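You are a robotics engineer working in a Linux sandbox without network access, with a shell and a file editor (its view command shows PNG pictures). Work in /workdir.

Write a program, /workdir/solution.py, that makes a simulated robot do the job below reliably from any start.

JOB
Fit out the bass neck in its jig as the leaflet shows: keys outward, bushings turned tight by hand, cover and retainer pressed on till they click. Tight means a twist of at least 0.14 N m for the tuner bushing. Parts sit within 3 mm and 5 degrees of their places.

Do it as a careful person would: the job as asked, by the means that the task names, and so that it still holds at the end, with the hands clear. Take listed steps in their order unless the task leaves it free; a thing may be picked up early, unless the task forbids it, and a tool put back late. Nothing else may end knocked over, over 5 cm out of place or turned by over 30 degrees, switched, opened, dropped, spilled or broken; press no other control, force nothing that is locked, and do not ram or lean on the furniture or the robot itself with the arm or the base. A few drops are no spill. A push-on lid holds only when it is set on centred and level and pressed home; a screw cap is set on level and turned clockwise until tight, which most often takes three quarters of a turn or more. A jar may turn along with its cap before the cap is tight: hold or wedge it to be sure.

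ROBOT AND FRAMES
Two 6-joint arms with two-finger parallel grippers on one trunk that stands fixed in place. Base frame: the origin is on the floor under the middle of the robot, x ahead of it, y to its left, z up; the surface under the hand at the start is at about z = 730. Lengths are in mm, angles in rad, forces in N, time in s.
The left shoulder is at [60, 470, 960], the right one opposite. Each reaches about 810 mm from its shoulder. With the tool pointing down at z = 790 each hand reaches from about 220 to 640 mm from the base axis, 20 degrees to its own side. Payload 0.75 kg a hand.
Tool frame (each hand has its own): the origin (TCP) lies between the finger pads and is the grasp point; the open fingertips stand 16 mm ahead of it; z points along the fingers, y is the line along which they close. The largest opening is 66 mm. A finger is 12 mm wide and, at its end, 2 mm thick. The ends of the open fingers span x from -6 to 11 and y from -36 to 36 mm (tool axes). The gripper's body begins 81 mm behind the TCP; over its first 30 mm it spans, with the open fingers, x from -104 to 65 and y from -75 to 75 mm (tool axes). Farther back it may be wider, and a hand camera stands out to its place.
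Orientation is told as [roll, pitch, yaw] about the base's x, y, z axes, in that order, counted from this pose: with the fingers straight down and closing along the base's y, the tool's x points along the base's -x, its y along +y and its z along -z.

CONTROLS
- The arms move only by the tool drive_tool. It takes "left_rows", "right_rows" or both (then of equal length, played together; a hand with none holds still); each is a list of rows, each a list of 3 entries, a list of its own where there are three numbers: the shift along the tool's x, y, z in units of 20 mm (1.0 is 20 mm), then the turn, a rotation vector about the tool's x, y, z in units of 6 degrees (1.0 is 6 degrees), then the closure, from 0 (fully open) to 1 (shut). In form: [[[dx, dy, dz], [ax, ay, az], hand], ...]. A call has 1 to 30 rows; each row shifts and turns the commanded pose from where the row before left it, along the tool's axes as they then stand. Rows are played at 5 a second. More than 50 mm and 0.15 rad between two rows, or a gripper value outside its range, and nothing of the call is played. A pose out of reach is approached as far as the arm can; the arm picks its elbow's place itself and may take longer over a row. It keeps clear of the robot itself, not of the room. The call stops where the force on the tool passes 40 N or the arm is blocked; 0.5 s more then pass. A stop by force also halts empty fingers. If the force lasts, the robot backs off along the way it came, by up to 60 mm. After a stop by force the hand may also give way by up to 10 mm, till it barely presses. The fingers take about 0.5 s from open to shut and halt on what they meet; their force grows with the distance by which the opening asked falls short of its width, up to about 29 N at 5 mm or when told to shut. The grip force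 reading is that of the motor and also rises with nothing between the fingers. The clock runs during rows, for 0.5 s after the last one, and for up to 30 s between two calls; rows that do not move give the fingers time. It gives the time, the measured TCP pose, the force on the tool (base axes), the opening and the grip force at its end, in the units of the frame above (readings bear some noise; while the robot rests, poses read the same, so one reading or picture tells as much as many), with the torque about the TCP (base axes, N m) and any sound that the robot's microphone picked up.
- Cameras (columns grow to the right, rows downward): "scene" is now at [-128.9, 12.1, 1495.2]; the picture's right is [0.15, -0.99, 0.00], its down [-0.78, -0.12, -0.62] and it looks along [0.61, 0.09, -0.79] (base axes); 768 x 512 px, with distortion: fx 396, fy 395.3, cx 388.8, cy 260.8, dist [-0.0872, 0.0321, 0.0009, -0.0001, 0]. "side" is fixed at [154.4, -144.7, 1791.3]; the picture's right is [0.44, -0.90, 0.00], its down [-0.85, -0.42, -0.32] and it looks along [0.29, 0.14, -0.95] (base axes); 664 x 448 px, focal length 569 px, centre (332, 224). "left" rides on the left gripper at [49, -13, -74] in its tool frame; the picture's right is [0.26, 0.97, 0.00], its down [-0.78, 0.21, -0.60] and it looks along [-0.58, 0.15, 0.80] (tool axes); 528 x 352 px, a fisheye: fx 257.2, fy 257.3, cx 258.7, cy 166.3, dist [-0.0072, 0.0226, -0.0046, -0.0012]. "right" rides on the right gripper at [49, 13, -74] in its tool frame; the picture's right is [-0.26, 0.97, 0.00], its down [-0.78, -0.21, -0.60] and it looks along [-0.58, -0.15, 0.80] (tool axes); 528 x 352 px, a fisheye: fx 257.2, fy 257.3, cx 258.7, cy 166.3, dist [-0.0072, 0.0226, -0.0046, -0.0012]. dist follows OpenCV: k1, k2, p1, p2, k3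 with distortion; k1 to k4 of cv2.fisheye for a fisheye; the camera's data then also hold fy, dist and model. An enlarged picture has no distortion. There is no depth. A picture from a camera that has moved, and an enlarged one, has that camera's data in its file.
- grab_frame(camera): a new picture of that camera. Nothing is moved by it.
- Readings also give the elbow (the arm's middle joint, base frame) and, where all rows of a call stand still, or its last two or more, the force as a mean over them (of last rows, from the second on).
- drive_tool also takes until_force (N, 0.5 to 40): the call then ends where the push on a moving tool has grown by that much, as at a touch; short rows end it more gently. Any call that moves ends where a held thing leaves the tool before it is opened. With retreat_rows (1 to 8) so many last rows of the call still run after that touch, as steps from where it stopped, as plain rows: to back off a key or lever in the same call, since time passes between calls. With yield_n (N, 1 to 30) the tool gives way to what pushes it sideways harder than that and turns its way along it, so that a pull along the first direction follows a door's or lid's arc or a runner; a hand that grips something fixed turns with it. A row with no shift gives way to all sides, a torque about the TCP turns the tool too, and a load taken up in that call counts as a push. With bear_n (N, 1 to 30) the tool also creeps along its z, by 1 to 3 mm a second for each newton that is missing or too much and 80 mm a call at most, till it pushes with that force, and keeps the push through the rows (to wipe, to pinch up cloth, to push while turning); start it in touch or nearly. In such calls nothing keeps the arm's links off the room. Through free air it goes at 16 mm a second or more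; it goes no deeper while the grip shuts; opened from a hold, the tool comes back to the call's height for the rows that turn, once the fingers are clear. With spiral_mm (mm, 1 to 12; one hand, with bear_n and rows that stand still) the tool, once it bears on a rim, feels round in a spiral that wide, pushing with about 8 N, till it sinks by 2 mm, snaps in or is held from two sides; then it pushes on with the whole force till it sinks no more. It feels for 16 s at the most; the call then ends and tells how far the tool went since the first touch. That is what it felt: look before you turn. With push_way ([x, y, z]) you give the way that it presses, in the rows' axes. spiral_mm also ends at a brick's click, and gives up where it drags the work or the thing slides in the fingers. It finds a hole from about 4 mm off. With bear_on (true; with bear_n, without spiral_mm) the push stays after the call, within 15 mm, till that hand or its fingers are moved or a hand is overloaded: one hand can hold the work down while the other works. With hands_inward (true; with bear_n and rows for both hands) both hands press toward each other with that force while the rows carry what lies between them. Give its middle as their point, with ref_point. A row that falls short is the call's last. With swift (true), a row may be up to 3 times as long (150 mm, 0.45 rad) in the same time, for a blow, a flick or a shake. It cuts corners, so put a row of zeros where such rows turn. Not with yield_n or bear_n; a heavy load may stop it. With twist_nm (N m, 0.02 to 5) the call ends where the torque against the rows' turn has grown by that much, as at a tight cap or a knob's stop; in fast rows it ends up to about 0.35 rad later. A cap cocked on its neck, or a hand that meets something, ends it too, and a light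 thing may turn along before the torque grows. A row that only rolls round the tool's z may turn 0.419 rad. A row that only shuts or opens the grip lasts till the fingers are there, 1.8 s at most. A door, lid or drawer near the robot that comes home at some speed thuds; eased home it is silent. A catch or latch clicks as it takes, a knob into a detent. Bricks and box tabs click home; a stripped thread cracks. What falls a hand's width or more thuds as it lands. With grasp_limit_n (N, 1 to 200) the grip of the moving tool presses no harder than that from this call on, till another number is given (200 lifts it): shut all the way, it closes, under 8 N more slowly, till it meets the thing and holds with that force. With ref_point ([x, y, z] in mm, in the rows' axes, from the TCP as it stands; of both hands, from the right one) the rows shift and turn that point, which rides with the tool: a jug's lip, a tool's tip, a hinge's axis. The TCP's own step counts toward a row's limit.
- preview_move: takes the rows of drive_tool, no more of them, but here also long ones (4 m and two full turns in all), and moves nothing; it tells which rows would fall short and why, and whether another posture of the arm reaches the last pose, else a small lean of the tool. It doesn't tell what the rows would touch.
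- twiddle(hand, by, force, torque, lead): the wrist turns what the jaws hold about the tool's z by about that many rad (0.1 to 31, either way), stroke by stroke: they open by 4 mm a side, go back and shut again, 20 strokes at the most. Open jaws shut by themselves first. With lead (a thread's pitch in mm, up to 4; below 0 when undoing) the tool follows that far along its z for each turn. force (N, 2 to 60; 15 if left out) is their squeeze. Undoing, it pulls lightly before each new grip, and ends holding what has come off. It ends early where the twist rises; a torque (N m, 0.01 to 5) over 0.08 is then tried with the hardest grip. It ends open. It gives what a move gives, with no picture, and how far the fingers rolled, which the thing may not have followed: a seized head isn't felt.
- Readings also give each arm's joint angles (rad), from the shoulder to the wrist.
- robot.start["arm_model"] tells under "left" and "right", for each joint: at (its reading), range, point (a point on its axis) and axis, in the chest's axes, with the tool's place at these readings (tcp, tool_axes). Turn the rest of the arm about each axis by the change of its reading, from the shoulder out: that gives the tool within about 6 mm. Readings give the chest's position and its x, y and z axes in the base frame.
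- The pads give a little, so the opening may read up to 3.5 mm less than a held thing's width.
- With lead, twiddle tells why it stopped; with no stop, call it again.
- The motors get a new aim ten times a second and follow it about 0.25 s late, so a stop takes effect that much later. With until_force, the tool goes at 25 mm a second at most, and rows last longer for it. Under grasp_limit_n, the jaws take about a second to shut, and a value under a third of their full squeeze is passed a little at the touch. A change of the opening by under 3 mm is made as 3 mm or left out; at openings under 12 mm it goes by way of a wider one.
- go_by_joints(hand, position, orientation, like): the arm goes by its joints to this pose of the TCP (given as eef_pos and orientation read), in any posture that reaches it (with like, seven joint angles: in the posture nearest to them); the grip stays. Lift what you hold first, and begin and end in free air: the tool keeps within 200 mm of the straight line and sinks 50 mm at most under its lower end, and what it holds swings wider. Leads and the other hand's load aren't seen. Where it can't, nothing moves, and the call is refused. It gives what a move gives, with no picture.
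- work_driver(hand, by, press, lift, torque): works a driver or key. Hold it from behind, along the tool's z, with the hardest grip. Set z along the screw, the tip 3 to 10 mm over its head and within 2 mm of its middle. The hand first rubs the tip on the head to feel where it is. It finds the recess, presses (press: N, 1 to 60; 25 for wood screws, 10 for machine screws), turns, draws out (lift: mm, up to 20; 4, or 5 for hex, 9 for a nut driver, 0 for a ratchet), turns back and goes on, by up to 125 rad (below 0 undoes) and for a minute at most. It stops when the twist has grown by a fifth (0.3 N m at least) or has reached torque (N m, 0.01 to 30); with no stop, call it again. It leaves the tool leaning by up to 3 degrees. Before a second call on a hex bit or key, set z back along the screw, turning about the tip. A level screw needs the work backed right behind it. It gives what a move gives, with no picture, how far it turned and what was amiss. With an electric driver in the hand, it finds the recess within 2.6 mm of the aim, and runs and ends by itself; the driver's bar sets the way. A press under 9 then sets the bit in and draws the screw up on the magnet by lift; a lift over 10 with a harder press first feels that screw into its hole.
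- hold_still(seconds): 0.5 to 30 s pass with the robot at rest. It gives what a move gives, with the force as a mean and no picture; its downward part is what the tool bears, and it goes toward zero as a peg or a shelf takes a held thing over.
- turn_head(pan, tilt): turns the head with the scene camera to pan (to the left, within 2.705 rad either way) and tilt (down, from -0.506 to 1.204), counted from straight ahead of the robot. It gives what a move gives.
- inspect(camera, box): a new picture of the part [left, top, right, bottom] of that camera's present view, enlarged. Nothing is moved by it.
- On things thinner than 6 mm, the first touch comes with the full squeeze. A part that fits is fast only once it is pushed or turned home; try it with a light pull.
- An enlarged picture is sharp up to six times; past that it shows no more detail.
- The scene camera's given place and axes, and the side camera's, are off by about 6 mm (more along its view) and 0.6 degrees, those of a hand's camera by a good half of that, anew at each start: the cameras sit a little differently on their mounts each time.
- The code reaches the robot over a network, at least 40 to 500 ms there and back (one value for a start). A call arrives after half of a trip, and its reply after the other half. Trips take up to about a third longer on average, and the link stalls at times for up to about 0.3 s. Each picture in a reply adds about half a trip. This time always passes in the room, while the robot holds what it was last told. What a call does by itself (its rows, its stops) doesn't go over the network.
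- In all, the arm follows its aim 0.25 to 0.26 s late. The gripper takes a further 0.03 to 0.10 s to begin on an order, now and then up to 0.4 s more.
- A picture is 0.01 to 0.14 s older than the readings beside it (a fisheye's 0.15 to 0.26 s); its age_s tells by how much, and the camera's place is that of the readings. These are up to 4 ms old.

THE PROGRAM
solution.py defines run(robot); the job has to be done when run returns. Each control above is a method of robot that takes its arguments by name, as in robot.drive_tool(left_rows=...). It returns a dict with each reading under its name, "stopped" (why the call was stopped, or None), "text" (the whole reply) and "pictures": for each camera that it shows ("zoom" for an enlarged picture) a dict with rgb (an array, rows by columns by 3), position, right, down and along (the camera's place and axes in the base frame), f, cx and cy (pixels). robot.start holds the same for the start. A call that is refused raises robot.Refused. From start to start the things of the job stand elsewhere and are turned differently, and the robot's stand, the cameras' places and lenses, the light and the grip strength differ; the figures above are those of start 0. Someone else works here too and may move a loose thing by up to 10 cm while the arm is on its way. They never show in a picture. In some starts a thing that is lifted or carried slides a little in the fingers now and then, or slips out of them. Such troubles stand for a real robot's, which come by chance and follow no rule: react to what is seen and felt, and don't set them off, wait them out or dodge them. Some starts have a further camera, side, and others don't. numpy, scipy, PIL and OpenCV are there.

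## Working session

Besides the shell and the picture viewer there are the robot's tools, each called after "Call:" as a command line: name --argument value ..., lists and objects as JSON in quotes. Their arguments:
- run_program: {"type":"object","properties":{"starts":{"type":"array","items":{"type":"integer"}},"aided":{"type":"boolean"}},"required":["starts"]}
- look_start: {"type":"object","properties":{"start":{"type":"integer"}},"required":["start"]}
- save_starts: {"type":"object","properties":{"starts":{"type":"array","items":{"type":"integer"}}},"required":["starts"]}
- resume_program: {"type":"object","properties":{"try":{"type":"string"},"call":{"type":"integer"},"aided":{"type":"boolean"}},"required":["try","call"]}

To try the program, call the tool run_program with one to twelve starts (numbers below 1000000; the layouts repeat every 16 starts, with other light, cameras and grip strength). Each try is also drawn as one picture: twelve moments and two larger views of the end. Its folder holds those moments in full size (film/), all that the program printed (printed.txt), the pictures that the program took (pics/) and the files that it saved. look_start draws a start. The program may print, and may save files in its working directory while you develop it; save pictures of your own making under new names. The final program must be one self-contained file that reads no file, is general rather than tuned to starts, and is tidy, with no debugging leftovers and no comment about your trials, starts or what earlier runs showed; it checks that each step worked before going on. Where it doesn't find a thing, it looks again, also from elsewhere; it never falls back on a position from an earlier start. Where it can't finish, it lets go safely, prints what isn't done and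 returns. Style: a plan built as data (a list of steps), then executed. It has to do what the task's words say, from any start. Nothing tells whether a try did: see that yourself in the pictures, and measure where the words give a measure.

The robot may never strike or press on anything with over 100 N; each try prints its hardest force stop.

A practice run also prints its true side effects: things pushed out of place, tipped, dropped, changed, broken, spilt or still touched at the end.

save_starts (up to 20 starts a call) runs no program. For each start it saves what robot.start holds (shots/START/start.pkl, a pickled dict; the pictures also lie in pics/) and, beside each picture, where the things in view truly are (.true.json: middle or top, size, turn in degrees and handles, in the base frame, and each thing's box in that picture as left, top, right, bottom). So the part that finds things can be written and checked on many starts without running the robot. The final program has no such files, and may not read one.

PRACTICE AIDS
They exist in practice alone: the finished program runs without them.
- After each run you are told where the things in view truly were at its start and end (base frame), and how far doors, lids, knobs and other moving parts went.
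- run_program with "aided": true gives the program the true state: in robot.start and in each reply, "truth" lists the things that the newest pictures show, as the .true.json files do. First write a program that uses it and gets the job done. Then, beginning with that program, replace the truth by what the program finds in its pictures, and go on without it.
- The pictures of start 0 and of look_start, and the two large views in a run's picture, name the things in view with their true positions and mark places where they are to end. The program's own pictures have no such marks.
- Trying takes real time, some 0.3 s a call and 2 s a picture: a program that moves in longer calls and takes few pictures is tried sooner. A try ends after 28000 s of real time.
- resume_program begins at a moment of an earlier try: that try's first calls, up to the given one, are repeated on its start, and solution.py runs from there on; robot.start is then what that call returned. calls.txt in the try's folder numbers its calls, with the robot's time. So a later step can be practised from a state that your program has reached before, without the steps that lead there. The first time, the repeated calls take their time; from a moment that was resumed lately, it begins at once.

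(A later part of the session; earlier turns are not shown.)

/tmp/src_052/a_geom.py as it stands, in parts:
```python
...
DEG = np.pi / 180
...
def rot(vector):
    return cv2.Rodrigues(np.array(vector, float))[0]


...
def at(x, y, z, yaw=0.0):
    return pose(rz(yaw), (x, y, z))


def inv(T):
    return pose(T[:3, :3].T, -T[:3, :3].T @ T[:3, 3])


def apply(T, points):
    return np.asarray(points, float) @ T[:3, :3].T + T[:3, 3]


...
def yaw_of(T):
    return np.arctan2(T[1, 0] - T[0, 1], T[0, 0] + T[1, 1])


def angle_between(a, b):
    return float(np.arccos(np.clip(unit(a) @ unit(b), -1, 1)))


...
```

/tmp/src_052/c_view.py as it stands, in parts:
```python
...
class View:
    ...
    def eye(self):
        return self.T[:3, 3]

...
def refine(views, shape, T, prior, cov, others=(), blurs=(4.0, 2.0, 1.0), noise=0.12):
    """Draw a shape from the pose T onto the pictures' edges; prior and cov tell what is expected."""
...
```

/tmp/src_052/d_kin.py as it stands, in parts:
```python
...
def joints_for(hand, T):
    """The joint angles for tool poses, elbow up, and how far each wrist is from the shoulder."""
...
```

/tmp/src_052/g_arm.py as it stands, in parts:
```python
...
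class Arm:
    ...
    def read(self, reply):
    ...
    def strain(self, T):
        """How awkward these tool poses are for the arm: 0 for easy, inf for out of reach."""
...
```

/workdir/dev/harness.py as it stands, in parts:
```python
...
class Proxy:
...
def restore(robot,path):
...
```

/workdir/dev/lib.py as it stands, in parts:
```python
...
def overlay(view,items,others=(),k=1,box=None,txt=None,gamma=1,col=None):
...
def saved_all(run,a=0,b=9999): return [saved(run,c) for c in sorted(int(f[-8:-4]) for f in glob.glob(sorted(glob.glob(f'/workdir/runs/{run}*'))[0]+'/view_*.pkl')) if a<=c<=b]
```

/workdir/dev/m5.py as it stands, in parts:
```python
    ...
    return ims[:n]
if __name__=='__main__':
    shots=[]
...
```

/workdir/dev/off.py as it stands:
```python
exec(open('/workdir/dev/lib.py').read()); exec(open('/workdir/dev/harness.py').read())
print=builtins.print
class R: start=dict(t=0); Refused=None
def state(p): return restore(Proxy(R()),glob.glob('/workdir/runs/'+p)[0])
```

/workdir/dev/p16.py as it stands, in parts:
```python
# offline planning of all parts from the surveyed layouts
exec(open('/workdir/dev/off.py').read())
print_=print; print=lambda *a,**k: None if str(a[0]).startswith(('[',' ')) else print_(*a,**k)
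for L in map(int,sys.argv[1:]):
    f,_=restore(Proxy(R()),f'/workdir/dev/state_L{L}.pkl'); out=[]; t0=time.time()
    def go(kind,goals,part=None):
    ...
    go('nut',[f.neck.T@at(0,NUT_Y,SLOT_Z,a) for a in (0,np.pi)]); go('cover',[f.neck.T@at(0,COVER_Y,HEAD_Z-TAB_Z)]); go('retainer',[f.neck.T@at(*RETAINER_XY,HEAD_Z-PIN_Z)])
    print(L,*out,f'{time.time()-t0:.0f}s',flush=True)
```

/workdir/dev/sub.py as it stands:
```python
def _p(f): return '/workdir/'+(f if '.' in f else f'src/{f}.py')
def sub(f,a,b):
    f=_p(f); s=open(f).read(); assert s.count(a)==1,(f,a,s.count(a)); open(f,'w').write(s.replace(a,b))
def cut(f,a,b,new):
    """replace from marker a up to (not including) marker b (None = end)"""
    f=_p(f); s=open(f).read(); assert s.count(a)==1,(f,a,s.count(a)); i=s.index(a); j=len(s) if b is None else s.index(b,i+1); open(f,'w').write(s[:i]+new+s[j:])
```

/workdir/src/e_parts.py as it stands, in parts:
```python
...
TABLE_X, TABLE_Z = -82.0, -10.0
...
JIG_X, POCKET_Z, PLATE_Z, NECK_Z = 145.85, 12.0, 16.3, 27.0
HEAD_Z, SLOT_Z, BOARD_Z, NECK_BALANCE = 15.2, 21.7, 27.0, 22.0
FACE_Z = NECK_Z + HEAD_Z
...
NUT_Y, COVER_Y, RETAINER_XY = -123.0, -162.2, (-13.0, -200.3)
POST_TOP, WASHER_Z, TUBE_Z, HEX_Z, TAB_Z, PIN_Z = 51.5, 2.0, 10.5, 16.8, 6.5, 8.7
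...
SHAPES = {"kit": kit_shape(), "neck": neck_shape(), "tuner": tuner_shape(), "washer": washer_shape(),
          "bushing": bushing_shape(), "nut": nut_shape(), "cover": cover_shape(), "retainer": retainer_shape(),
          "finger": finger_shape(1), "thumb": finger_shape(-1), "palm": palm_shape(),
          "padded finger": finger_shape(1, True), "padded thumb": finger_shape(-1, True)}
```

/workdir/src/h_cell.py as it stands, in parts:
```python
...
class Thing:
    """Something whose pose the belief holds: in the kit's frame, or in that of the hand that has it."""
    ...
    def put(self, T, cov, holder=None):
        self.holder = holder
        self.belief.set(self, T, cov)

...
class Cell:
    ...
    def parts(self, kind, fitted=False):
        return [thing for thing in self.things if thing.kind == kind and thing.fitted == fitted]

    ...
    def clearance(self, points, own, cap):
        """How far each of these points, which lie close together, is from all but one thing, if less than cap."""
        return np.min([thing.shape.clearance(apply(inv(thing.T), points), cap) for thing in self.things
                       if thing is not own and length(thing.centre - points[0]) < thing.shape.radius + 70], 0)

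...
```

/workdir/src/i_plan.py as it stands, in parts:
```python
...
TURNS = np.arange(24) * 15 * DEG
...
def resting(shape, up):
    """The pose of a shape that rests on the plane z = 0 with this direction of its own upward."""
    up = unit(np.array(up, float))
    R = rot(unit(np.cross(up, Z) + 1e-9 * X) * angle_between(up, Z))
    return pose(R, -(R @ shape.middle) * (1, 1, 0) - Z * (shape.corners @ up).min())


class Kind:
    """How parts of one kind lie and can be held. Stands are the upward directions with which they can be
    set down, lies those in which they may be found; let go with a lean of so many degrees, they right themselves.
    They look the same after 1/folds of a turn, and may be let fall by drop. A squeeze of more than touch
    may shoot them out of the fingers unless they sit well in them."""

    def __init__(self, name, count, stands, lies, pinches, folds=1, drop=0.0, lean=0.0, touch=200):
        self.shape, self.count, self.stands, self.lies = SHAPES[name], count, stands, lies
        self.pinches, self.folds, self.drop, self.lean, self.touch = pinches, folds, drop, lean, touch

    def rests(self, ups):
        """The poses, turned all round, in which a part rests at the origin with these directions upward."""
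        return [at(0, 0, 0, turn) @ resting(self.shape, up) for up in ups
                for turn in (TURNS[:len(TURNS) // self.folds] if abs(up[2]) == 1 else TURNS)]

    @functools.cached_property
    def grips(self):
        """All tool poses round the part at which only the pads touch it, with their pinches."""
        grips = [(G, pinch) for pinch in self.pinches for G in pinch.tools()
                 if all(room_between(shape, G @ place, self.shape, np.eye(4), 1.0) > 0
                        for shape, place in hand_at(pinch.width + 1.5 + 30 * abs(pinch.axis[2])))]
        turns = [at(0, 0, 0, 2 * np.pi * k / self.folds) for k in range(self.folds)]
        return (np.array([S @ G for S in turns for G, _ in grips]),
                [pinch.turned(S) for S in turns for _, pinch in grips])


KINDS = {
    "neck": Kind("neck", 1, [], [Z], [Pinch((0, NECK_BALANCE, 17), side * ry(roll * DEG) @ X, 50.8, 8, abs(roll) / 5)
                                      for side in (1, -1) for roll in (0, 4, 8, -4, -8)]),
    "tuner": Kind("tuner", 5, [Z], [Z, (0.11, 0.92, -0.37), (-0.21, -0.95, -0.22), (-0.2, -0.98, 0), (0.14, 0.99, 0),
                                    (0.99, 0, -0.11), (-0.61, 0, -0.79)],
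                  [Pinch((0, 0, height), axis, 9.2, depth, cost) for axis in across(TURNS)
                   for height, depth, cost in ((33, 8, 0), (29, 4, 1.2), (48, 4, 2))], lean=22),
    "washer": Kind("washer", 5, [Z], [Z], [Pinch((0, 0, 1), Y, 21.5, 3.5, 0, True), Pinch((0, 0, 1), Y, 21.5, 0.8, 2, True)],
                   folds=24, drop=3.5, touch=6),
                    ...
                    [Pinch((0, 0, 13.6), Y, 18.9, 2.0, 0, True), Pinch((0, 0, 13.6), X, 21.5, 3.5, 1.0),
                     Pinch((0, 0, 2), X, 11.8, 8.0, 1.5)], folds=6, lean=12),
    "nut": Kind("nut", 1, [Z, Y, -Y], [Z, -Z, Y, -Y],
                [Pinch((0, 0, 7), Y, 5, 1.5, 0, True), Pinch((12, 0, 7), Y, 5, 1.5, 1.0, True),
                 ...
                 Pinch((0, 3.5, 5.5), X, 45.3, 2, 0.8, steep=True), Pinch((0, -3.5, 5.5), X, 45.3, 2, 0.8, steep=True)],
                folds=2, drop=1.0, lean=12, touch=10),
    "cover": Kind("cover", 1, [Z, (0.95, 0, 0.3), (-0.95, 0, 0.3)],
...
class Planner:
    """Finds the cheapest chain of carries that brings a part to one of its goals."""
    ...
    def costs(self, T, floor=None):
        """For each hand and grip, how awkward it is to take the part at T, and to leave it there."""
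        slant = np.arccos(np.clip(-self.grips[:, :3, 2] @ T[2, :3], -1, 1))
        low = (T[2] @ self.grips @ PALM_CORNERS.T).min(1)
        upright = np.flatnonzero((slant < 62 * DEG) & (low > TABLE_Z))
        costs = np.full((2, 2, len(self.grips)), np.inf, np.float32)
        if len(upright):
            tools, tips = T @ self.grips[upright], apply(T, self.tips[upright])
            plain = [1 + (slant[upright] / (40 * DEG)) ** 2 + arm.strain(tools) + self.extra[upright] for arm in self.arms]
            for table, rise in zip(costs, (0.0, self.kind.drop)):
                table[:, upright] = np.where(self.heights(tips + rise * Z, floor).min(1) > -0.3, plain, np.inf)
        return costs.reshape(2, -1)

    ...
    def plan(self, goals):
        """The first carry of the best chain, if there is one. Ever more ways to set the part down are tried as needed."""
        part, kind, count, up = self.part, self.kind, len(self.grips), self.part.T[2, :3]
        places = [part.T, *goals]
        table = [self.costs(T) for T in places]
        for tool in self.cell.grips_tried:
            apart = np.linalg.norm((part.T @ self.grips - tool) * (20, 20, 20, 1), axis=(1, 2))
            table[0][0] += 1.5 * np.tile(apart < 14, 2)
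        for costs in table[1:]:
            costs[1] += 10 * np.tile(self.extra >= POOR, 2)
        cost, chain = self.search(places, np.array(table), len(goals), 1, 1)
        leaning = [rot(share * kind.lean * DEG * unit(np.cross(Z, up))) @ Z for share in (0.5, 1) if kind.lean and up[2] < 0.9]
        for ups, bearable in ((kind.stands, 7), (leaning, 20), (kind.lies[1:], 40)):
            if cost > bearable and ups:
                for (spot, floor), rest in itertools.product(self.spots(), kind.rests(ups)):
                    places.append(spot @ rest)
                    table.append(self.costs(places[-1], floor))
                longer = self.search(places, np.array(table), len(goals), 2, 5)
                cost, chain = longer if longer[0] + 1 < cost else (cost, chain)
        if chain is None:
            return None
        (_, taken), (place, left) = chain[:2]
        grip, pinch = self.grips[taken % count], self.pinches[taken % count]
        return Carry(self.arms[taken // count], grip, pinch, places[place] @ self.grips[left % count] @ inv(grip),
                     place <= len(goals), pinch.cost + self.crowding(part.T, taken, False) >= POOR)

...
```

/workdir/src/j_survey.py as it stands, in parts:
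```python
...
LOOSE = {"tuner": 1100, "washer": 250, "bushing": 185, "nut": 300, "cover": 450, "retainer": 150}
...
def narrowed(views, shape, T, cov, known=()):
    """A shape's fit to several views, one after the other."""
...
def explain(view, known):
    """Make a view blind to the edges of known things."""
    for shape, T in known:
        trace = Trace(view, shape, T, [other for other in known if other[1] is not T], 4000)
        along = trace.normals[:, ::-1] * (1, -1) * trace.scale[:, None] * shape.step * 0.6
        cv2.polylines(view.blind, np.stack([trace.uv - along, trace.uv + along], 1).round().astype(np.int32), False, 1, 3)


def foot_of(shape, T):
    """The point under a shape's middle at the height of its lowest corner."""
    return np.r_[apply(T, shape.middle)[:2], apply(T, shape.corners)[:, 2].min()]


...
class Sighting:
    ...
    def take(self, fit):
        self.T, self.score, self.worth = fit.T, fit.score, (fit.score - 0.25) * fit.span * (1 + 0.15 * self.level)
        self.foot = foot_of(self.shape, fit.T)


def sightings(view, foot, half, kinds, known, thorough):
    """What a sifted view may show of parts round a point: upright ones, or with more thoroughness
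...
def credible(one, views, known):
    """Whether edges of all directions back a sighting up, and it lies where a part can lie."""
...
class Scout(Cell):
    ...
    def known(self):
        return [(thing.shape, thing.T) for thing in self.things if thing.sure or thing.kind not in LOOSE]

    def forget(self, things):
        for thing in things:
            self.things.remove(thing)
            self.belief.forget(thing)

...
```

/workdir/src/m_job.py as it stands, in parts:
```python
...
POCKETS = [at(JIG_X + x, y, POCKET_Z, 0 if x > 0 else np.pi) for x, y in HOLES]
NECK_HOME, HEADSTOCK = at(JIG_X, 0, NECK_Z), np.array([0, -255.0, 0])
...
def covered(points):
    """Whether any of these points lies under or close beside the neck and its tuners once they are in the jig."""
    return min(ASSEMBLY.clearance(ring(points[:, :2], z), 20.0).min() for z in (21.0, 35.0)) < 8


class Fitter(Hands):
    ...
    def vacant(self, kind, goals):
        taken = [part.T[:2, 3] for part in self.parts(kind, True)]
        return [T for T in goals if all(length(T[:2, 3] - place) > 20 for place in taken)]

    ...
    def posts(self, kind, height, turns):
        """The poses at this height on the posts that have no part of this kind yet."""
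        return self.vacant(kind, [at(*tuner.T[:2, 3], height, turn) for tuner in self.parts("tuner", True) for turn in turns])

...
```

```bash
cd /workdir && sed -i 's/Pinch((0, 0, 1), Y, 21.5, 0.8, 2, True)/Pinch((0, 0, 1), Y, 21.5, 0.8, 1, True)/' src/i_plan.py && cat > dev/pl.py <<'E'
# offline planning of random fallen parts: pl.py KIND N [seed]
exec(open('/workdir/dev/off.py').read())
print_=print; print=lambda *a,**k: None if str(a[0]).startswith(('[',' ','plan')) else print_(*a,**k)
def chain_of(f,part,goals):
    s=''
    for _ in range(7):
        j=Planner(f,part).plan(goals)
        if j is None: return s+f' !FAIL{part.T[:3,3].round()}{part.T[2,:3].round(1)}'
        sl=[round(angle_between((T@j.grip)[:3,2],-Z)/DEG) for T in (part.T,j.goal)]
        s+=f' {j.arm.hand[0].upper()}{sl[0]}>{sl[1]}:{max(joints_for(j.arm.hand,inv(j.arm.base)@T@j.grip)[1] for T in (part.T,j.goal))/10:.0f}c{j.pinch.cost}'+'~'*int(j.poor)
        T=j.goal; tilt=angle_between(T[:3,2],Z)/DEG; s+=f'({tilt:.0f})'
        if j.final: return s
        if 1<tilt<26: T=at(T[0,3],T[1,3],foot_of(part.shape,T)[2],yaw_of(T))
        part.put(T,np.eye(6)*.01)
    return s+' !LOOP'
def goals_of(f,kind):
    return dict(tuner=lambda:f.vacant('tuner',POCKETS),nut=lambda:[NECK_HOME@at(0,NUT_Y,SLOT_Z,a) for a in (0,np.pi)],cover=lambda:[NECK_HOME@at(0,COVER_Y,HEAD_Z-TAB_Z)],retainer=lambda:[NECK_HOME@at(*RETAINER_XY,HEAD_Z-PIN_Z)],
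      washer=lambda:f.posts('washer',FACE_Z,[0]),bushing=lambda:f.posts('bushing',FACE_Z+WASHER_Z-TUBE_Z,TURNS[:4]))[kind]()
if __name__=='__main__' and len(sys.argv)>2:
    kind=sys.argv[1]; rng=np.random.default_rng(int(sys.argv[3]) if len(sys.argv)>3 else 0)
    for n in range(int(sys.argv[2])):
        L=rng.integers(16); f,_=restore(Proxy(R()),f'/workdir/dev/state_L{L}.pkl')
        if kind!='tuner':
            f.forget(f.parts('tuner')); f.neck.put(NECK_HOME,np.eye(6)*.01)
            for g in POCKETS: t=Thing('tuner',f.belief,g,np.eye(6)); t.fitted=True; f.things.append(t)
        if not f.parts(kind): continue
        part=f.parts(kind)[0]; up=KINDS[kind].lies[rng.integers(len(KINDS[kind].lies))]
        for k in range(500):
            x,y=(rng.uniform(30,260),rng.uniform(-200,200)) if kind=='tuner' else (rng.uniform(-50,250),rng.uniform(-440,-60))
            T=None
            for z in (0,POCKET_Z,PLATE_Z):
                U=at(x,y,z,rng.uniform(0,7))@resting(part.shape,up); P=apply(U,part.shape.corners); low=P[P[:,2]<z+.3]
                if f.clearance(P+.4*Z,part,2.).min()>0 and f.clearance(low-Z,part,2.).max()<0 and not covered(P)&(kind!='tuner'): T=U
            if T is not None: break
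        part.put(T,np.eye(6)*.01); t0=time.time(); s=f'L{L} {T[:3,3].round()} up{np.round(up,1)} yaw{yaw_of(T)/DEG:.0f}'
        print(s,chain_of(f,part,goals_of(f,kind)),f'{time.time()-t0:.0f}s',flush=True)
E
(timeout 400 python dev/pl.py tuner 14 1 > /tmp/pt.txt 2>&1 &); timeout 400 python dev/pl.py nut 20 1; sleep 30; cat /tmp/pt.txt
```

```text
L7 [ -14. -286.    2.] up[0. 1. 0.] yaw82  R0>0:45c0.3(90) R45>45:54c1.5(0) 9s
L0 [ 176. -384.    9.] up[-0. -0. -1.] yaw-31  !FAIL[ 176. -384.    9.][ 0.  0. -1.] 67s
L13 [ 191. -367.    0.] up[0. 0. 1.] yaw33  R15>15:49c0(0) L25>25:56c0(0) 2s
L13 [  92. -340.    2.] up[-0. -1. -0.] yaw3  !FAIL[  92. -340.    2.][ 0. -1.  0.] 8s
L6 [  30. -357.    2.] up[-0. -1. -0.] yaw-104  R5>5:43c0.3(90) R45>45:55c1.5(0) 6s
L14 [  24. -148.    0.] up[0. 0. 1.] yaw85  L20>20:55c0(0) 0s
L12 [   3. -295.    2.] up[-0. -1. -0.] yaw127  R0>0:43c0.3(90) R45>45:58c1.5(0) 3s
L8 [  64. -164.    9.] up[-0. -0. -1.] yaw-98  !FAIL[  64. -164.    9.][ 0.  0. -1.] 49s
L5 [  21. -338.    2.] up[0. 1. 0.] yaw29  R0>0:44c0.3(90) R45>45:50c1.5(0) 7s
L2 [ -12. -301.    2.] up[0. 1. 0.] yaw169  R40>50:45c1.5(0) R5>5:50c0(0) 1s
L3 [  93. -356.    2.] up[0. 1. 0.] yaw53  R45>45:51c1.5~(0) L20>20:54c0(0) 4s
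L15 [  39. -118.    9.] up[-0. -0. -1.] yaw50  L45>45:37c1.5(90) L0>0:45c0.3(90) L45>45:45c1.5(0) 44s
L14 [  20. -120.    9.] up[-0. -0. -1.] yaw156  !FAIL[  20. -120.    9.][ 0.  0. -1.] 51s
L12 [  35. -160.    2.] up[0. 1. 0.] yaw178  R10>10:52c0.3(90) R45>45:58c1.5(0) 4s
L6 [ 41. -60.   0.] up[0. 0. 1.] yaw105  L30>30:56c0(0) 0s
L3 [  62. -137.    2.] up[-0. -1. -0.] yaw-117  L10>10:52c0.3(90) L45>45:48c1.5(0) 10s
L1 [  32. -143.    2.] up[0. 1. 0.] yaw101  R0>0:45c0.3(90) R45>45:43c1.5(0) 8s
L5 [ 107. -384.    2.] up[0. 1. 0.] yaw-72  R0>0:44c0.3(90) R45>45:50c1.5(0) 4s
L0 [   2. -367.    0.] up[0. 0. 1.] yaw-145  R35>35:57c0.3(0) 1s
L4 [ -12. -307.    2.] up[-0. -1. -0.] yaw38  R40>50:48c1.5(0) R55>55:58c0(0) 3s
L7 [ 77. -68.  13.] up[-0.2 -1.   0. ] yaw82  L32>60:54c1.2(0) R30>30:56c0(0) 22s
L0 [158. 219.  35.] up[ 0.1  0.9 -0.4] yaw-69  L43>48:52c0(22) R20>20:53c0(0) 8s
L14 [215. -38.  23.] up[ 0.1  0.9 -0.4] yaw110  L35>44:53c0(90) L37>60:52c0(0) 13s
L4 [217. -59.  14.] up[ 1.   0.  -0.1] yaw86  !FAIL[217. -59.  14.][ 1.   0.  -0.1] 8s
L15 [66. -0. 43.] up[-0.6  0.  -0.8] yaw-1  L32>32:51c0(142) L53>49:48c0(90) L41>50:50c0(0) 62s
L14 [164. 176.  12.] up[0. 0. 1.] yaw-5  L35>35:55c0(0) 0s
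L4 [ 60. -80.  23.] up[ 0.1  0.9 -0.4] yaw127  L21>33:57c0(90) R37>60:58c0(0) 16s
L8 [ 183. -130.   28.] up[-0.2 -1.  -0.2] yaw161  R46>39:56c1.2(22) R25>25:52c0(0) 3s
L10 [244. -24.  14.] up[ 1.   0.  -0.1] yaw31  R36>60:57c1.2(0) 4s
L9 [132. -85.  25.] up[-0.2 -1.   0. ] yaw51  R30>60:59c0(0) 2s
L2 [218.  23.  13.] up[-0.2 -1.   0. ] yaw-50  R41>41:57c2(90) R41>50:49c0(0) 23s
L8 [202. 179.   0.] up[0. 0. 1.] yaw9  L30>30:55c0(0) 0s
L2 [ 166. -134.   12.] up[0. 0. 1.] yaw8  R10>10:49c0(0) 0s
L3 [153. 180.  35.] up[ 0.1  0.9 -0.4] yaw-125  L42>48:47c0(22) R15>15:50c0(0) 6s
```

```bash
cd /workdir && cat > /tmp/ed2.py <<'E'
exec(open('/workdir/dev/sub.py').read())
cut('i_plan','class Kind:','    def rests(','''class Kind:
    """How parts of one kind lie and can be held. Stands are the upward directions with which they can be set down,
    leans those from which they fall on to a stand, and lies those in which they may be found.
    They look the same after 1/folds of a turn, and may be let fall by drop. A squeeze of more than touch
    may shoot them out of the fingers unless they sit well in them."""

    def __init__(self, name, count, stands, lies, pinches, leans=(), folds=1, drop=0.0, touch=200):
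        self.shape, self.count, self.stands, self.lies, self.leans = SHAPES[name], count, stands, lies, leans
        self.pinches, self.folds, self.drop, self.touch = pinches, folds, drop, touch

''')
sub('i_plan',", (48, 4, 2))], lean=22),",", (48, 4, 2))],\n                  leans=[(0, 0.37, 0.93), (0, -0.37, 0.93), (0.37, 0, 0.93)]),")
sub('i_plan',"folds=6, lean=12)","folds=6)")
sub('i_plan',"[Z, Y, -Y], [Z, -Z, Y, -Y],","[Z, Y], [Z, -Z, Y],")
sub('i_plan',"folds=2, drop=1.0, lean=12, touch=10)","leans=[(0, 0.26, 0.97), (0, 0.87, -0.5)], folds=2, drop=1.0, touch=10)")
cut('i_plan',"        leaning = [rot(","            if cost > bearable","""        for ups, bearable in ((kind.stands, 7), (kind.leans if part.T[2, 2] < 0.9 else [], 7), (kind.lies[1:], 40)):
""")
sub('i_plan',"part, kind, count, up = self.part, self.kind, len(self.grips), self.part.T[2, :3]","part, kind, count = self.part, self.kind, len(self.grips)")
sub('i_plan',"(low > TABLE_Z))","(low > (TABLE_Z if floor is None else -1)))")
E
python /tmp/ed2.py; sed -i 's/if 1<tilt<26: T=.*/if 1<tilt<26: T=at(T[0,3],T[1,3],foot_of(part.shape,T)[2],yaw_of(T))\n        if part.kind=="nut" and 100<tilt<130: T=T@rx(0)[[0,1,2]].T if 0 else at(T[0,3],T[1,3],foot_of(part.shape,T)[2],yaw_of(T))@resting(part.shape,Y*np.sign(T[2,1]))/' dev/pl.py
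(timeout 400 python dev/pl.py tuner 14 2 > /tmp/pt.txt 2>&1 &); timeout 400 python dev/pl.py nut 20 1; sleep 60; cat /tmp/pt.txt
```

```text
L7 [ -10. -287.    9.] up[-0. -0. -1.] yaw82  R40>50:40c1.5(90) R40>50:50c1.5(0) R25>25:56c0(0) 7s
L0 [ 176. -384.    0.] up[0. 0. 1.] yaw-31  R40>40:57c0.3(0) 0s
L13 [ 191. -367.    0.] up[0. 0. 1.] yaw33  R15>15:49c0(0) L25>25:56c0(0) 3s
L13 [  91. -331.    2.] up[0. 1. 0.] yaw3  R15>15:44c0.3(90) R40>50:49c1.5(0) L25>25:56c0(0) 11s
L6 [  39. -359.    2.] up[0. 1. 0.] yaw-104  R5>5:43c0.3(90) R45>45:55c1.5(0) 10s
L14 [  24. -148.    0.] up[0. 0. 1.] yaw85  L20>20:55c0(0) 0s
L12 [  -4. -300.    2.] up[0. 1. 0.] yaw127  R0>0:44c0.3(90) R40>50:46c1.5(0) R35>35:56c0(0) 6s
L8 [  64. -164.    9.] up[-0. -0. -1.] yaw-98  L50>40:45c1.5(90) L40>50:45c1.5(0) L15>15:55c0(0) 8s
L5 [  23. -342.    9.] up[-0. -0. -1.] yaw29  R50>40:49c1.5(90) R40>50:43c1.5(0) R15>15:55c0(0) 8s
L2 [ -12. -301.    2.] up[0. 1. 0.] yaw169  R40>50:45c1.5(0) R5>5:50c0(0) 2s
L3 [  97. -359.    9.] up[-0. -0. -1.] yaw53  R45>15:49c0.3(120) R35>40:49c1.5(15) L15>15:55c0(0) 17s
L15 [  39. -118.    0.] up[0. 0. 1.] yaw50  L10>10:53c0(0) 0s
L14 [  20. -120.    9.] up[-0. -0. -1.] yaw156  R30>30:53c0.3(120) L40>50:44c1.5(0) L20>20:55c0(0) 10s
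L12 [  35. -160.    2.] up[0. 1. 0.] yaw178  R10>10:52c0.3(90) R40>50:42c1.5(0) R35>35:56c0(0) 5s
L6 [ 41. -60.   0.] up[0. 0. 1.] yaw105  L30>30:56c0(0) 0s
L3 [  70. -141.    2.] up[0. 1. 0.] yaw-117  L35>40:45c1.5(15) L15>15:55c0(0) 7s
L1 [  36. -143.    9.] up[-0. -0. -1.] yaw101  R40>50:48c1.5(90) R40>50:45c1.5(0) R5>5:51c0(0) 15s
L5 [ 103. -385.    9.] up[-0. -0. -1.] yaw-72  R20>40:49c0.8(120) R0>0:41c0.3(90) R40>50:44c1.5(0) R15>15:55c0(0) 12s
L0 [   2. -367.    0.] up[0. 0. 1.] yaw-145  R35>35:57c0.3(0) 1s
L4 [ -17. -300.    2.] up[0. 1. 0.] yaw38  R35>40:48c1.5(15) R55>55:58c0(0) 3s
L13 [140. 126.  35.] up[ 0.1  0.9 -0.4] yaw128  L32>58:57c0(22) R25>25:53c0(0) 14s
L3 [197.  23.  13.] up[-0.2 -1.   0. ] yaw-82  L11>11:52c0(90) L41>50:54c0(0) 12s
L0 [117.  67.  35.] up[ 0.1  0.9 -0.4] yaw16  L22>27:53c0(90) R40>50:53c0(0) 25s
L0 [144. -16.  31.] up[0.1 1.  0. ] yaw91  L26>26:57c0(90) R46>45:52c0(0) 10s
L15 [161. -95.  25.] up[-0.2 -1.   0. ] yaw114  L41>50:50c0(0) 0s
L7 [145.  35.  55.] up[-0.6  0.  -0.8] yaw-82  R53>49:56c0(90) R45>45:53c0(0) 11s
L11 [161. -79.  35.] up[ 0.1  0.9 -0.4] yaw-170  L47>43:48c0(22) R15>15:53c0(0) 7s
L14 [146. -73.  26.] up[ 1.   0.  -0.1] yaw138  L46>41:55c1.2(90) L37>60:52c0(0) 17s
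L14 [ 57. -54.  14.] up[ 1.   0.  -0.1] yaw-120  L36>38:47c0(22) R30>30:53c0(0) 10s
L13 [ 66. -51.  43.] up[-0.6  0.  -0.8] yaw35  L30>30:49c0(142) L52>55:48c0(90) L31>60:57c0(0) 77s
L15 [ 156. -134.   31.] up[0.1 1.  0. ] yaw170  L41>50:52c0(0) 0s
```

```bash
cd /workdir && cat > /tmp/ed3.py <<'E'
exec(open('/workdir/dev/sub.py').read())
sub('i_plan',"cost, chain = longer if longer[0] + 1 < cost else (cost, chain)","cost, chain = longer if longer[0] + (ups is kind.stands) < cost else (cost, chain)")
sub('i_plan',"""            plain = [1 + (slant[upright] / (40 * DEG)) ** 2 + arm.strain(tools) + self.extra[upright] for arm in self.arms]
""","""            awkward = 1 + (slant / (40 * DEG)) ** 2 + np.clip(1 - low / 10, 0, 1) + self.extra
            plain = [awkward[upright] + arm.strain(tools) for arm in self.arms]
""")
E
python /tmp/ed3.py; cat /tmp/w5.py; cat dev/lib.py | head -60; grep -n "examine\|tuner .*@\|Could" runs/052_start216/log.txt | cut -c1-220 | head -50
```

```text
exec(open('/workdir/dev/lib.py').read())
cases=[]
for run in sorted(glob.glob('/workdir/runs/051_*')):
    for m in re.finditer(r"\[(\d+)\] examine (\w+) \[(.*?)\] -> (.*?) calls ([46])",open(run+'/log.txt').read()):
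        if m[2] in('cover','retainer','nut') : cases.append((os.path.basename(run),int(m[1]),m[2],np.array(m[3].split(),float),re.sub(r'array|\s+','',m[4])[:60]))
keep=[];seenk=set()
for c in cases:
    k=(c[0],c[2],tuple((c[3][:2]//25).astype(int)))
    if k not in seenk and not (c[0]=='051_start11' and ('washer' in c[4] or 'bushing' in c[4]) and c[1]>210): keep.append(c)
    seenk.add(k)
keep=[c for c in keep if c[1] in (66,85,199)]
for run,c,kind,foot,old in keep[int(sys.argv[1])::2]:
    vs=[v for v in saved_all(run,c-3,c)][-2:]; known=[(SHAPES[k],T) for k,T,sure,f in vs[0].things if sure or k not in LOOSE]
    for v in vs: explain(v,known)
    t0=time.time(); s=identified(vs,foot,kind,[k for k in LOOSE if k!=kind],known)
    print(run[4:],c,kind,foot,'old',old,'\n      new',*[f'{o.kind} {o.T[:3,3].round(1)} {o.T[2,:3].round(2)} {o.score:.2f} w{o.worth:.0f}' for o in s[:1]],'%.0fs'%(time.time()-t0),flush=True)
import glob, pickle, json, time, os, sys
for _f in sorted(glob.glob('/workdir/src/[a-z]_*.py')): exec(compile(open(_f).read(),_f,'exec'))
exec(open('/workdir/dev/plot.py').read())
np.set_printoptions(precision=2,suppress=True,linewidth=200)
def loadpic(f):
    p=json.load(open(f[:-4]+'.json')); p['rgb']=cv2.imread(f)[...,::-1].copy(); return p
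def overlay(view,items,others=(),k=1,box=None,txt=None,gamma=1,col=None):
    im=view.rgb[...,::-1].copy()
    if gamma!=1: im=(255*(im/255)**gamma).astype(np.uint8)
    x0=y0=0
    if box is not None:
        x0,y0,x1,y1=[int(b) for b in box]; x0=max(x0,0);y0=max(y0,0); im=im[y0:y1,x0:x1]
    if k!=1: im=cv2.resize(im,None,fx=k,fy=k,interpolation=cv2.INTER_CUBIC)
    for shape,T in items:
        t=Trace(view,shape,T,others,most=3000)
        if not len(t.uv): continue
        s=t.support()
        for u,q in zip(t.uv,s):
            p=((u-(x0,y0)+.5)*k-.5)*16
            cv2.circle(im,(int(p[0]),int(p[1])),10,col or ((255,255,0) if q>.4 else (0,0,255)),-1,cv2.LINE_AA,4)
    if txt: cv2.putText(im,txt,(5,15),0,.5,(0,255,255))
    return im
def bundle(build,par,free,shots,blurs=(4,3,2,1.5,1,1),sig=3.0,verbose=True,shared=None):
    """build(par)->Shape with a fixed row topology (use RAW rows). shots: list of dict(view,T,cov,others)."""
    par=dict(par); par0=dict(par)
    for s in shots: s.setdefault('prior',s['T'].copy())
    class Fixed:
        counts=None
    orig=Shape.line
    def make(p,record):
        if record: Fixed.counts=[]
        it=iter(Fixed.counts)
        def line(self,a,b,face,other,smooth=False,weight=1.0,bright=0):
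            a,b=np.asarray(a,float),np.asarray(b,float); size=length(b-a)
            if record: n=max(1,int(round(size/self.step))); Fixed.counts.append(n)
            else: n=next(it)
            for k in range(n): self.rows.append(np.r_[a+(b-a)*(k+.5)/n,(b-a)/size,face,other,smooth,weight*size/n,bright])
            return self
        Shape.line=line; done=Shape.done
        raw=[]
        def d(self): raw.append(np.array(self.rows)[:,:3]); return done(self) if record else self
        Shape.done=d
        try: S=build(p)
        finally: Shape.line=orig; Shape.done=done
        return S,raw[-1]
    from scipy.spatial import cKDTree
    n=len(free)
    for blur in blurs:
        S,raw=make(par,True); tree=cKDTree(raw)
        dP=np.stack([(make({**par,k:par[k]+.01},False)[1]-raw)/.01 for k in free],-1) if n else np.zeros(raw.shape+(0,))
        trs=[]
        for s in shots:
            for v in s.get('views',[s.get('view')]):
                t=Trace(v,S,s['T'],s.get('others',()),most=1500).search(2.5*blur+2)
                if not len(t.uv): continue
                idx=tree.query(t.points)[1]
                Jp=np.einsum('ni,nik->nk',t.jacobian[:,:3]@s['T'][:3,:3],dP[idx]); trs.append(([id(x) for x in shots].index(id(s)),t,Jp))
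        m=0 if shared is None else len(shared); N=n+6*len(shots)+m; x=np.zeros(N)
        for _ in range(6):
            H=np.zeros((N,N)); b=np.zeros(N)
19:     tuner 242*@(332,39,0) 240*@(302,179,0) 227*@(245,109,0) 223*@(245,233,0) 50*@(279,360,0)
30:[66] examine tuner [332.  39.   0.] -> [('tuner', array([310. ,  42.9,   0.7]), 'up', array([-0., -0.,  1.]), 10)] ['tuner:0.68/744'] calls 4 cpu 2.6
51:[86] examine tuner [302. 179.   0.] -> [('tuner', array([323.3, 172.1,   0.3]), 'up', array([ 0., -0.,  1.]), 178)] ['tuner:0.66/826'] calls 2 cpu 1.9
72:[108] examine tuner [245. 109.   0.] -> [('tuner', array([223.9, 115.8,   0.4]), 'up', array([-0.,  0.,  1.]), 0)] ['tuner:0.68/827'] calls 2 cpu 1.8
94:[132] examine tuner [245. 233.   0.] -> [] ['kit:0.89/248'] calls 4 cpu 1.5
96:     tuner 221*@(312,309,0) 50*@(279,360,0)
103:[162] examine tuner [312. 309.   0.] -> [('tuner', array([289.7, 307.4,   0.7]), 'up', array([-0., -0.,  1.]), 21)] ['tuner:0.67/806'] calls 2 cpu 1.7
138:[204] examine tuner [279. 360.   0.] -> [] [] calls 6 cpu 28.9
140:     tuner 50*@(279,360,0)
148:[236] examine tuner [279. 360.   0.] -> [] [] calls 4 cpu 32.3
151:[240] examine bushing [109.  74.   0.] -> [] ['kit:0.82/786'] calls 4 cpu 23.6
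154:[244] examine bushing [328. 337.   0.] -> [] ['kit:0.78/129'] calls 4 cpu 22.6
157:[248] examine nut [309. 391. -10.] -> [] [] calls 4 cpu 20.2
159:[252] examine bushing [  60. -360.   -0.] -> [('bushing', array([  59.4, -360.6,    0.2]), 'up', array([-0.01, -0.01,  1.  ]), 44)] ['bushing:0.79/537'] calls 4 cpu 0.8
161:[254] examine bushing [ 198. -380.   -0.] -> [('bushing', array([ 197.8, -380.2,    0.4]), 'up', array([ 0.01, -0.01,  1.  ]), 35)] ['bushing:0.67/539'] calls 2 cpu 0.5
182:[304] examine tuner [ 75. 371. -14.] -> [] ['neck:0.79/127'] calls 4 cpu 23.8
185:[310] examine tuner [ -17. -517.   -9.] -> [('nut', array([   9.4, -497.9,  -10. ]), 'up', array([-0.01,  0.07,  1.  ]), 2)] ['nut:0.58/405 d[-0.02 -0.72 -0.38 | -4.3 0.0 0.3]'] calls 6 cpu 30.7
188:[314] examine tuner [ 229. -508.   -9.] -> [] ['kit:0.76/389'] calls 4 cpu 21.7
191:[318] examine tuner [ 303. -507.  -12.] -> [] ['kit:0.98/126'] calls 4 cpu 21.3
194:[324] examine tuner [-62. 371. -15.] -> [] ['neck:0.86/721'] calls 6 cpu 20.3
197:[330] examine tuner [ 119. -508.  -13.] -> [] ['neck:0.83/374'] calls 6 cpu 21.8
200:[336] examine tuner [207. 371. -15.] -> [] ['kit:0.83/1237'] calls 6 cpu 19.2
203:[342] examine tuner [ 195. -508.  -17.] -> [] ['kit:0.78/661'] calls 6 cpu 18.0
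206:[346] examine tuner [  80. -505.  -18.] -> [('bushing', array([  73.6, -524.1,    7.4]), 'up', array([ 0.02,  0.01, -1.  ]), 148)] ['bushing:0.57/326'] calls 4 cpu 19.1
209:[352] examine tuner [-19. -96.  27.] -> [] ['neck:0.80/894'] calls 6 cpu 18.4
210:Could not set tuner 5 in its pocket, key outward: no tuner is found.
217:[358] examine tuner [ 88. 385. -10.] -> [] ['kit:0.87/1203'] calls 4 cpu 21.0
219:     tuner 50*@(280,360,0)
227:[390] examine tuner [280. 360.   0.] -> [] ['washer:0.27/130!'] calls 4 cpu 27.3
230:[394] examine bushing [109.  76.   0.] -> [] ['kit:0.81/796'] calls 4 cpu 23.7
233:[398] examine bushing [328. 337.   0.] -> [] ['kit:0.78/129'] calls 4 cpu 25.1
236:[402] examine nut [309. 391. -10.] -> [] [] calls 4 cpu 31.0
238:[406] examine bushing [  60. -360.   -0.] -> [('bushing', array([  59.4, -360.7,    0.3]), 'up', array([-0.01, -0.01,  1.  ]), 44)] ['bushing:0.79/538'] calls 4 cpu 1.0
240:[408] examine bushing [ 169. -460.   -0.] -> [('bushing', array([ 169.7, -459.8,    0.4]), 'up', array([0.01, 0.01, 1.  ]), -4)] ['bushing:0.69/538'] calls 2 cpu 0.7
261:[460] examine tuner [ -17. -518.   -9.] -> [('nut', array([   9.4, -497.9,   -9.9]), 'up', array([-0.01,  0.06,  1.  ]), 2)] ['nut:0.57/404 d[-0.02 -0.78 -0.34 | -4.4 0.1 0.4]'] calls 6 cpu 29.3
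264:[466] examine tuner [ 75. 371. -13.] -> [] ['neck:0.81/138'] calls 6 cpu 17.7
267:[472] examine tuner [ 260. -511.   -2.] -> [] ['kit:0.88/169'] calls 6 cpu 22.0
270:[476] examine tuner [  87. -507.   -7.] -> [('bushing', array([  73.6, -524. ,    7.4]), 'up', array([ 0.02,  0.01, -1.  ]), 116)] ['bushing:0.57/315'] calls 4 cpu 24.3
273:[482] examine tuner [-63. 368. -18.] -> [] ['neck:0.90/702'] calls 6 cpu 25.1
276:[488] examine tuner [ 217. -505.  -17.] -> [] ['kit:0.78/726'] calls 6 cpu 25.2
279:[492] examine tuner [ -68. -513.  -12.] -> [] ['neck:0.81/214'] calls 4 cpu 27.3
282:[498] examine tuner [215. 368. -18.] -> [] ['kit:0.69/1227'] calls 6 cpu 27.4
285:[504] examine tuner [ 196. -508.  -15.] -> [] ['kit:0.79/699'] calls 6 cpu 31.7
288:[508] examine tuner [ 153. -507.   -9.] -> [] ['neck:0.84/211'] calls 4 cpu 30.6
289:Could not set tuner 5 in its pocket, key outward: no tuner is found.
296:[514] examine tuner [ 278. -511.  -14.] -> [] ['kit:0.89/178'] calls 4 cpu 26.6
298:     tuner 50*@(279,360,0)
306:[546] examine tuner [279. 360.   0.] -> [] [] calls 4 cpu 31.0
309:[550] examine bushing [109.  74.   0.] -> [] ['kit:0.83/788'] calls 4 cpu 20.5
312:[554] examine bushing [328. 337.   0.] -> [] ['kit:0.76/129'] calls 4 cpu 25.8
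```

```bash
cd /workdir && cat src/c_view.py | sed -n 60,175p; cat > /tmp/w6.py <<'E'
exec(open('/workdir/dev/lib.py').read())
run='052_start216'; vs=saved_all(run,200,204)[-2:]; known=[(SHAPES[k],T) for k,T,sure,f in vs[0].things if sure or k not in LOOSE]
for v in vs: explain(v,known)
foot=np.array([279,360,0.])
g=sorted([o for v in vs for o in sightings(v,foot,(25,25),['tuner'],known,2)],key=lambda o:-o.worth)[:14]; res=[]
for one in g:
    s0=f'{one.T[:3,3].round()} {one.T[2,:3].round(2)} {one.score:.2f}'
    fits = [refine(vs, one.shape, one.T, one.T, 6 * one.cov, known, (12.0, 8.0, 5.0, 3.0, 1.5)[k:]) for k in (0, 3)]
    one.take(max((narrowed(vs, one.shape, fit.T, 0.1 * one.cov, known) for fit in fits), key=lambda fit: fit.score)); res.append(one)
    print(s0,'->',one.T[:3,3].round(1),one.T[2,:3].round(2),round(yaw_of(one.T)/DEG),f'{one.score:.2f} w{one.worth:.0f}',credible(one,vs,known))
b=max(res,key=lambda o:o.worth)
cv2.imwrite('/tmp/a.png',np.hstack([cv2.resize(overlay(v,[(b.shape,b.T)]+known[:1],gamma=.7),(640,640)) for v in vs]))
E
python /tmp/w6.py
```

```text
        local = apply(inv(self.T), corners)
        local[:, 2] = np.maximum(local[:, 2], 5)
        outline = cv2.convexHull(np.clip(self.pixels(local), -3000, 3000).astype(np.int32))
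        cv2.fillConvexPoly(self.blind, outline, 1)
        cv2.polylines(self.blind, [outline], True, 1, 6)

    def edges(self, uv, normals, bright, reach, keep=4):
        """Offsets and strengths (0 to 1) of the best edges that cross each search line."""
        steps = np.arange(-reach - 2, reach + 3.0)
        line = uv[:, None] + steps[:, None] * normals[:, None]
        aside = 1.2 * normals[:, None, ::-1] * (1, -1)
        one, two = self.sample(line + aside), self.sample(line - aside)
        colour = (one + two + self.sample(line)) / 3
        across = np.linalg.norm(colour[:, 2:] - colour[:, :-2], axis=2) / 2
        along = np.linalg.norm(one - two, axis=2)[:, 1:-1] / 2.4
        a, b, c = across[:, :-2], across[:, 1:-1], across[:, 2:]
        contrast = b / (2.0 + 0.04 * colour[:, 2:-2].mean(2))
        strength = contrast ** 2 / (1 + contrast ** 2) / (1 + (along[:, 1:-1] / (0.4 * b + 0.3)) ** 4)
        strength *= ((b >= a) & (b > c) & self.within(line[:, 2:-2], 1)) * self.sample(line[:, 2:-2], self.gate)
        strength *= (colour[:, 3:-1] - colour[:, 1:-3]).sum(2) * bright[:, None] >= 0
        offsets = steps[2:-2] + 0.5 * (a - c) / np.minimum(a - 2 * b + c, -1e-6)
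        best = np.argsort(-strength, 1)[:, :keep]
        strength = np.take_along_axis(strength, best, 1)
        return np.where(strength > 0, np.take_along_axis(offsets, best, 1), 0), strength


class Trace:
    """The edge points of a shape at a pose that one view shows."""

    def __init__(self, view, shape, T, others=(), most=500):
        rows = shape.showing(apply(inv(T), view.eye))
        rows = rows[view.within(view.project(apply(T, rows[:, :3])))]
        for other, place in others:
            back = inv(place)
            rows = rows[~other.hides(apply(back @ T, rows[:, :3]), apply(back, view.eye))]
        stride = len(rows) // most + 1
        rows = rows[::stride]
        self.view, self.points, self.bright = view, rows[:, :3], rows[:, 14]
        world = apply(T, self.points)
        self.uv = view.project(world)
        tangents = view.project(world + rows[:, 3:6] @ T[:3, :3].T * 0.1) - self.uv
        self.normals = unit(tangents)[:, ::-1] * (1, -1)
        self.span = np.linalg.norm(tangents, axis=1) * 10 * rows[:, 13] * stride
        slopes = np.stack([((view.project(world + 0.1 * e) - self.uv) * self.normals).sum(1) * 10
                           for e in np.eye(3)], 1)
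        self.scale = np.linalg.norm(slopes, axis=1)
        self.jacobian = np.c_[slopes, np.cross(world - T[:3, 3], slopes)]
        self.offsets = self.strength = np.zeros((0, 1))

    def search(self, reach):
        if len(self.uv):
            self.offsets, self.strength = self.view.edges(self.uv, self.normals, self.bright, int(reach))
        return self

    def moved(self, T):
        return ((self.view.project(apply(T, self.points)) - self.uv) * self.normals).sum(1)

    def pull(self, moved, blur):
        """For each point: how far its edge lies, and how sure that match is."""
        misses = self.offsets - moved[:, None]
        weights = self.strength * np.exp(-0.5 * (misses / blur[:, None]) ** 2)
        total = weights.sum(1)
        return (weights * misses).sum(1) / (total + 1e-9), total / (total + 0.15)

    def support(self):
        """Per point, how well an edge of the picture backs it up (0 to 1)."""
        self.search(3)
        slack = np.hypot(0.9, 0.25 * self.scale)
        return (self.strength * np.exp(-0.5 * (self.offsets / slack[:, None]) ** 2)).max(1)


class Fit:
    """A pose, what the edges alone tell about it, the share of them found and their length."""

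    def __init__(self, T, information, score, span):
        self.T, self.information, self.score, self.span = T, information, score, span


def rate(traces):
    """The share of the traced edges that the pictures back up, and their length."""
    span = sum(trace.span.sum() for trace in traces)
    return (sum(trace.support() @ trace.span for trace in traces) / span if span else 0.0), span


def refine(views, shape, T, prior, cov, others=(), blurs=(4.0, 2.0, 1.0), noise=0.12):
    """Draw a shape from the pose T onto the pictures' edges; prior and cov tell what is expected."""
    def traces():
        return [trace for trace in (Trace(view, shape, T, others) for view in views) if len(trace.uv)]

    firmness = np.linalg.inv(cov)
    for blur in blurs:
        searched = [trace.search(2.5 * blur + 2) for trace in traces()]
        for _ in range(4):
            information, drive = np.zeros((6, 6)), firmness @ gap(T, prior)
            for trace in searched:
                miss, sure = trace.pull(trace.moved(T), np.hypot(blur, 0.2 * trace.scale))
                weight = sure * trace.span / 12 / (0.15 * blur ** 2 + (noise * trace.scale) ** 2)
                information += trace.jacobian.T @ (trace.jacobian * weight[:, None])
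                drive += trace.jacobian.T @ (weight * miss)
            T = nudged(T, 1.3 * np.linalg.solve(firmness + information, drive))
    return Fit(T, information, *rate(traces()))


def match(view, shape, prior, cov, others=(), tries=24):
    """The best fit near the expected pose, from as many first guesses as its doubt calls for."""
    trace = Trace(view, shape, prior, others)
    if trace.span.sum() < 30:
        return Fit(prior, np.zeros((6, 6)), 0.0, 0.0)
    doubt = np.sqrt(np.average(((trace.jacobian @ cov) * trace.jacobian).sum(1), weights=trace.span))
    blurs = [b for b in (12.0, 8.0, 5.0, 3.0) if b < 1.5 * doubt][-4:] + [2.0, 1.0]
    guesses = np.random.default_rng(0).multivariate_normal(np.zeros(6), cov, int(np.clip(doubt - 2, 0, tries)))
    fits = [refine([view], shape, nudged(prior, guess), prior, 3 * cov, others, blurs)
            for guess in [np.zeros(6), *guesses]]
    firmness = np.linalg.inv(cov)
    return max(fits, key=lambda fit: fit.score * min(1.0, 1.3 * fit.span / trace.span.sum())
               - 0.002 * gap(prior, fit.T) @ firmness @ gap(prior, fit.T))
[280. 359.  -5.] [ 0.13 -0.51  0.85] 0.53 -> [280.2 358.7  -5.1] [ 0.13 -0.51  0.85] -31 0.45 w267 False
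[280. 359.  -5.] [ 0.13 -0.51  0.85] 0.52 -> [280.2 358.7  -5.1] [ 0.13 -0.51  0.85] -31 0.45 w269 False
[278. 360.  -4.] [-0.   -0.51  0.86] 0.36 -> [280.2 358.7  -5.2] [ 0.13 -0.51  0.85] -31 0.45 w267 False
[236. 334.   5.] [-0.33 -0.94  0.06] 0.34 -> [236.1 333.8   5.5] [-0.34 -0.94  0.06] 20 0.23 w-18 False
[272. 333.  14.] [ 0.03 -0.7   0.71] 0.32 -> [271.5 341.2   8.4] [ 0.04 -0.68  0.73] -27 0.24 w-16 False
[299. 360.   2.] [-0.19 -0.98  0.01] 0.28 -> [299.3 359.5   1.8] [-0.17 -0.99  0.02] 90 0.16 w-124 False
[265. 346.  10.] [-0.05  1.    0.02] 0.30 -> [269.3 353.   -1.5] [0.07 0.99 0.14] 84 0.22 w-18 False
[275. 357.  -1.] [-0.41 -0.9   0.15] 0.30 -> [270.9 355.1   1.6] [-0.31 -0.85  0.43] -21 0.26 w6 False
[268. 358.   8.] [ 0.03  0.99 -0.1 ] 0.30 -> [268.4 359.1  11.7] [-0.07  0.97 -0.22] 68 0.22 w-21 False
[261. 334.   0.] [-0.29 -0.96  0.07] 0.28 -> [261.2 334.3   0.7] [-0.28 -0.96  0.07] 16 0.25 w1 False
[267. 344.   8.] [ 0.22 -0.63  0.74] 0.27 -> [273.6 352.6  -1.8] [ 0.36 -0.61  0.71] -57 0.27 w27 False
[264. 375.   9.] [0.15 0.99 0.  ] 0.26 -> [263.2 366.    6.3] [0.18 0.98 0.01] 76 0.21 w-37 False
[241. 367.  19.] [ 0.04  1.   -0.05] 0.24 -> [244.2 369.3  11.1] [-0.13  0.97  0.19] 43 0.22 w-28 False
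[267. 357.  12.] [ 0.29  0.89 -0.37] 0.23 -> [266.2 356.4   8.4] [ 0.63  0.75 -0.2 ] 116 0.21 w-30 False
```

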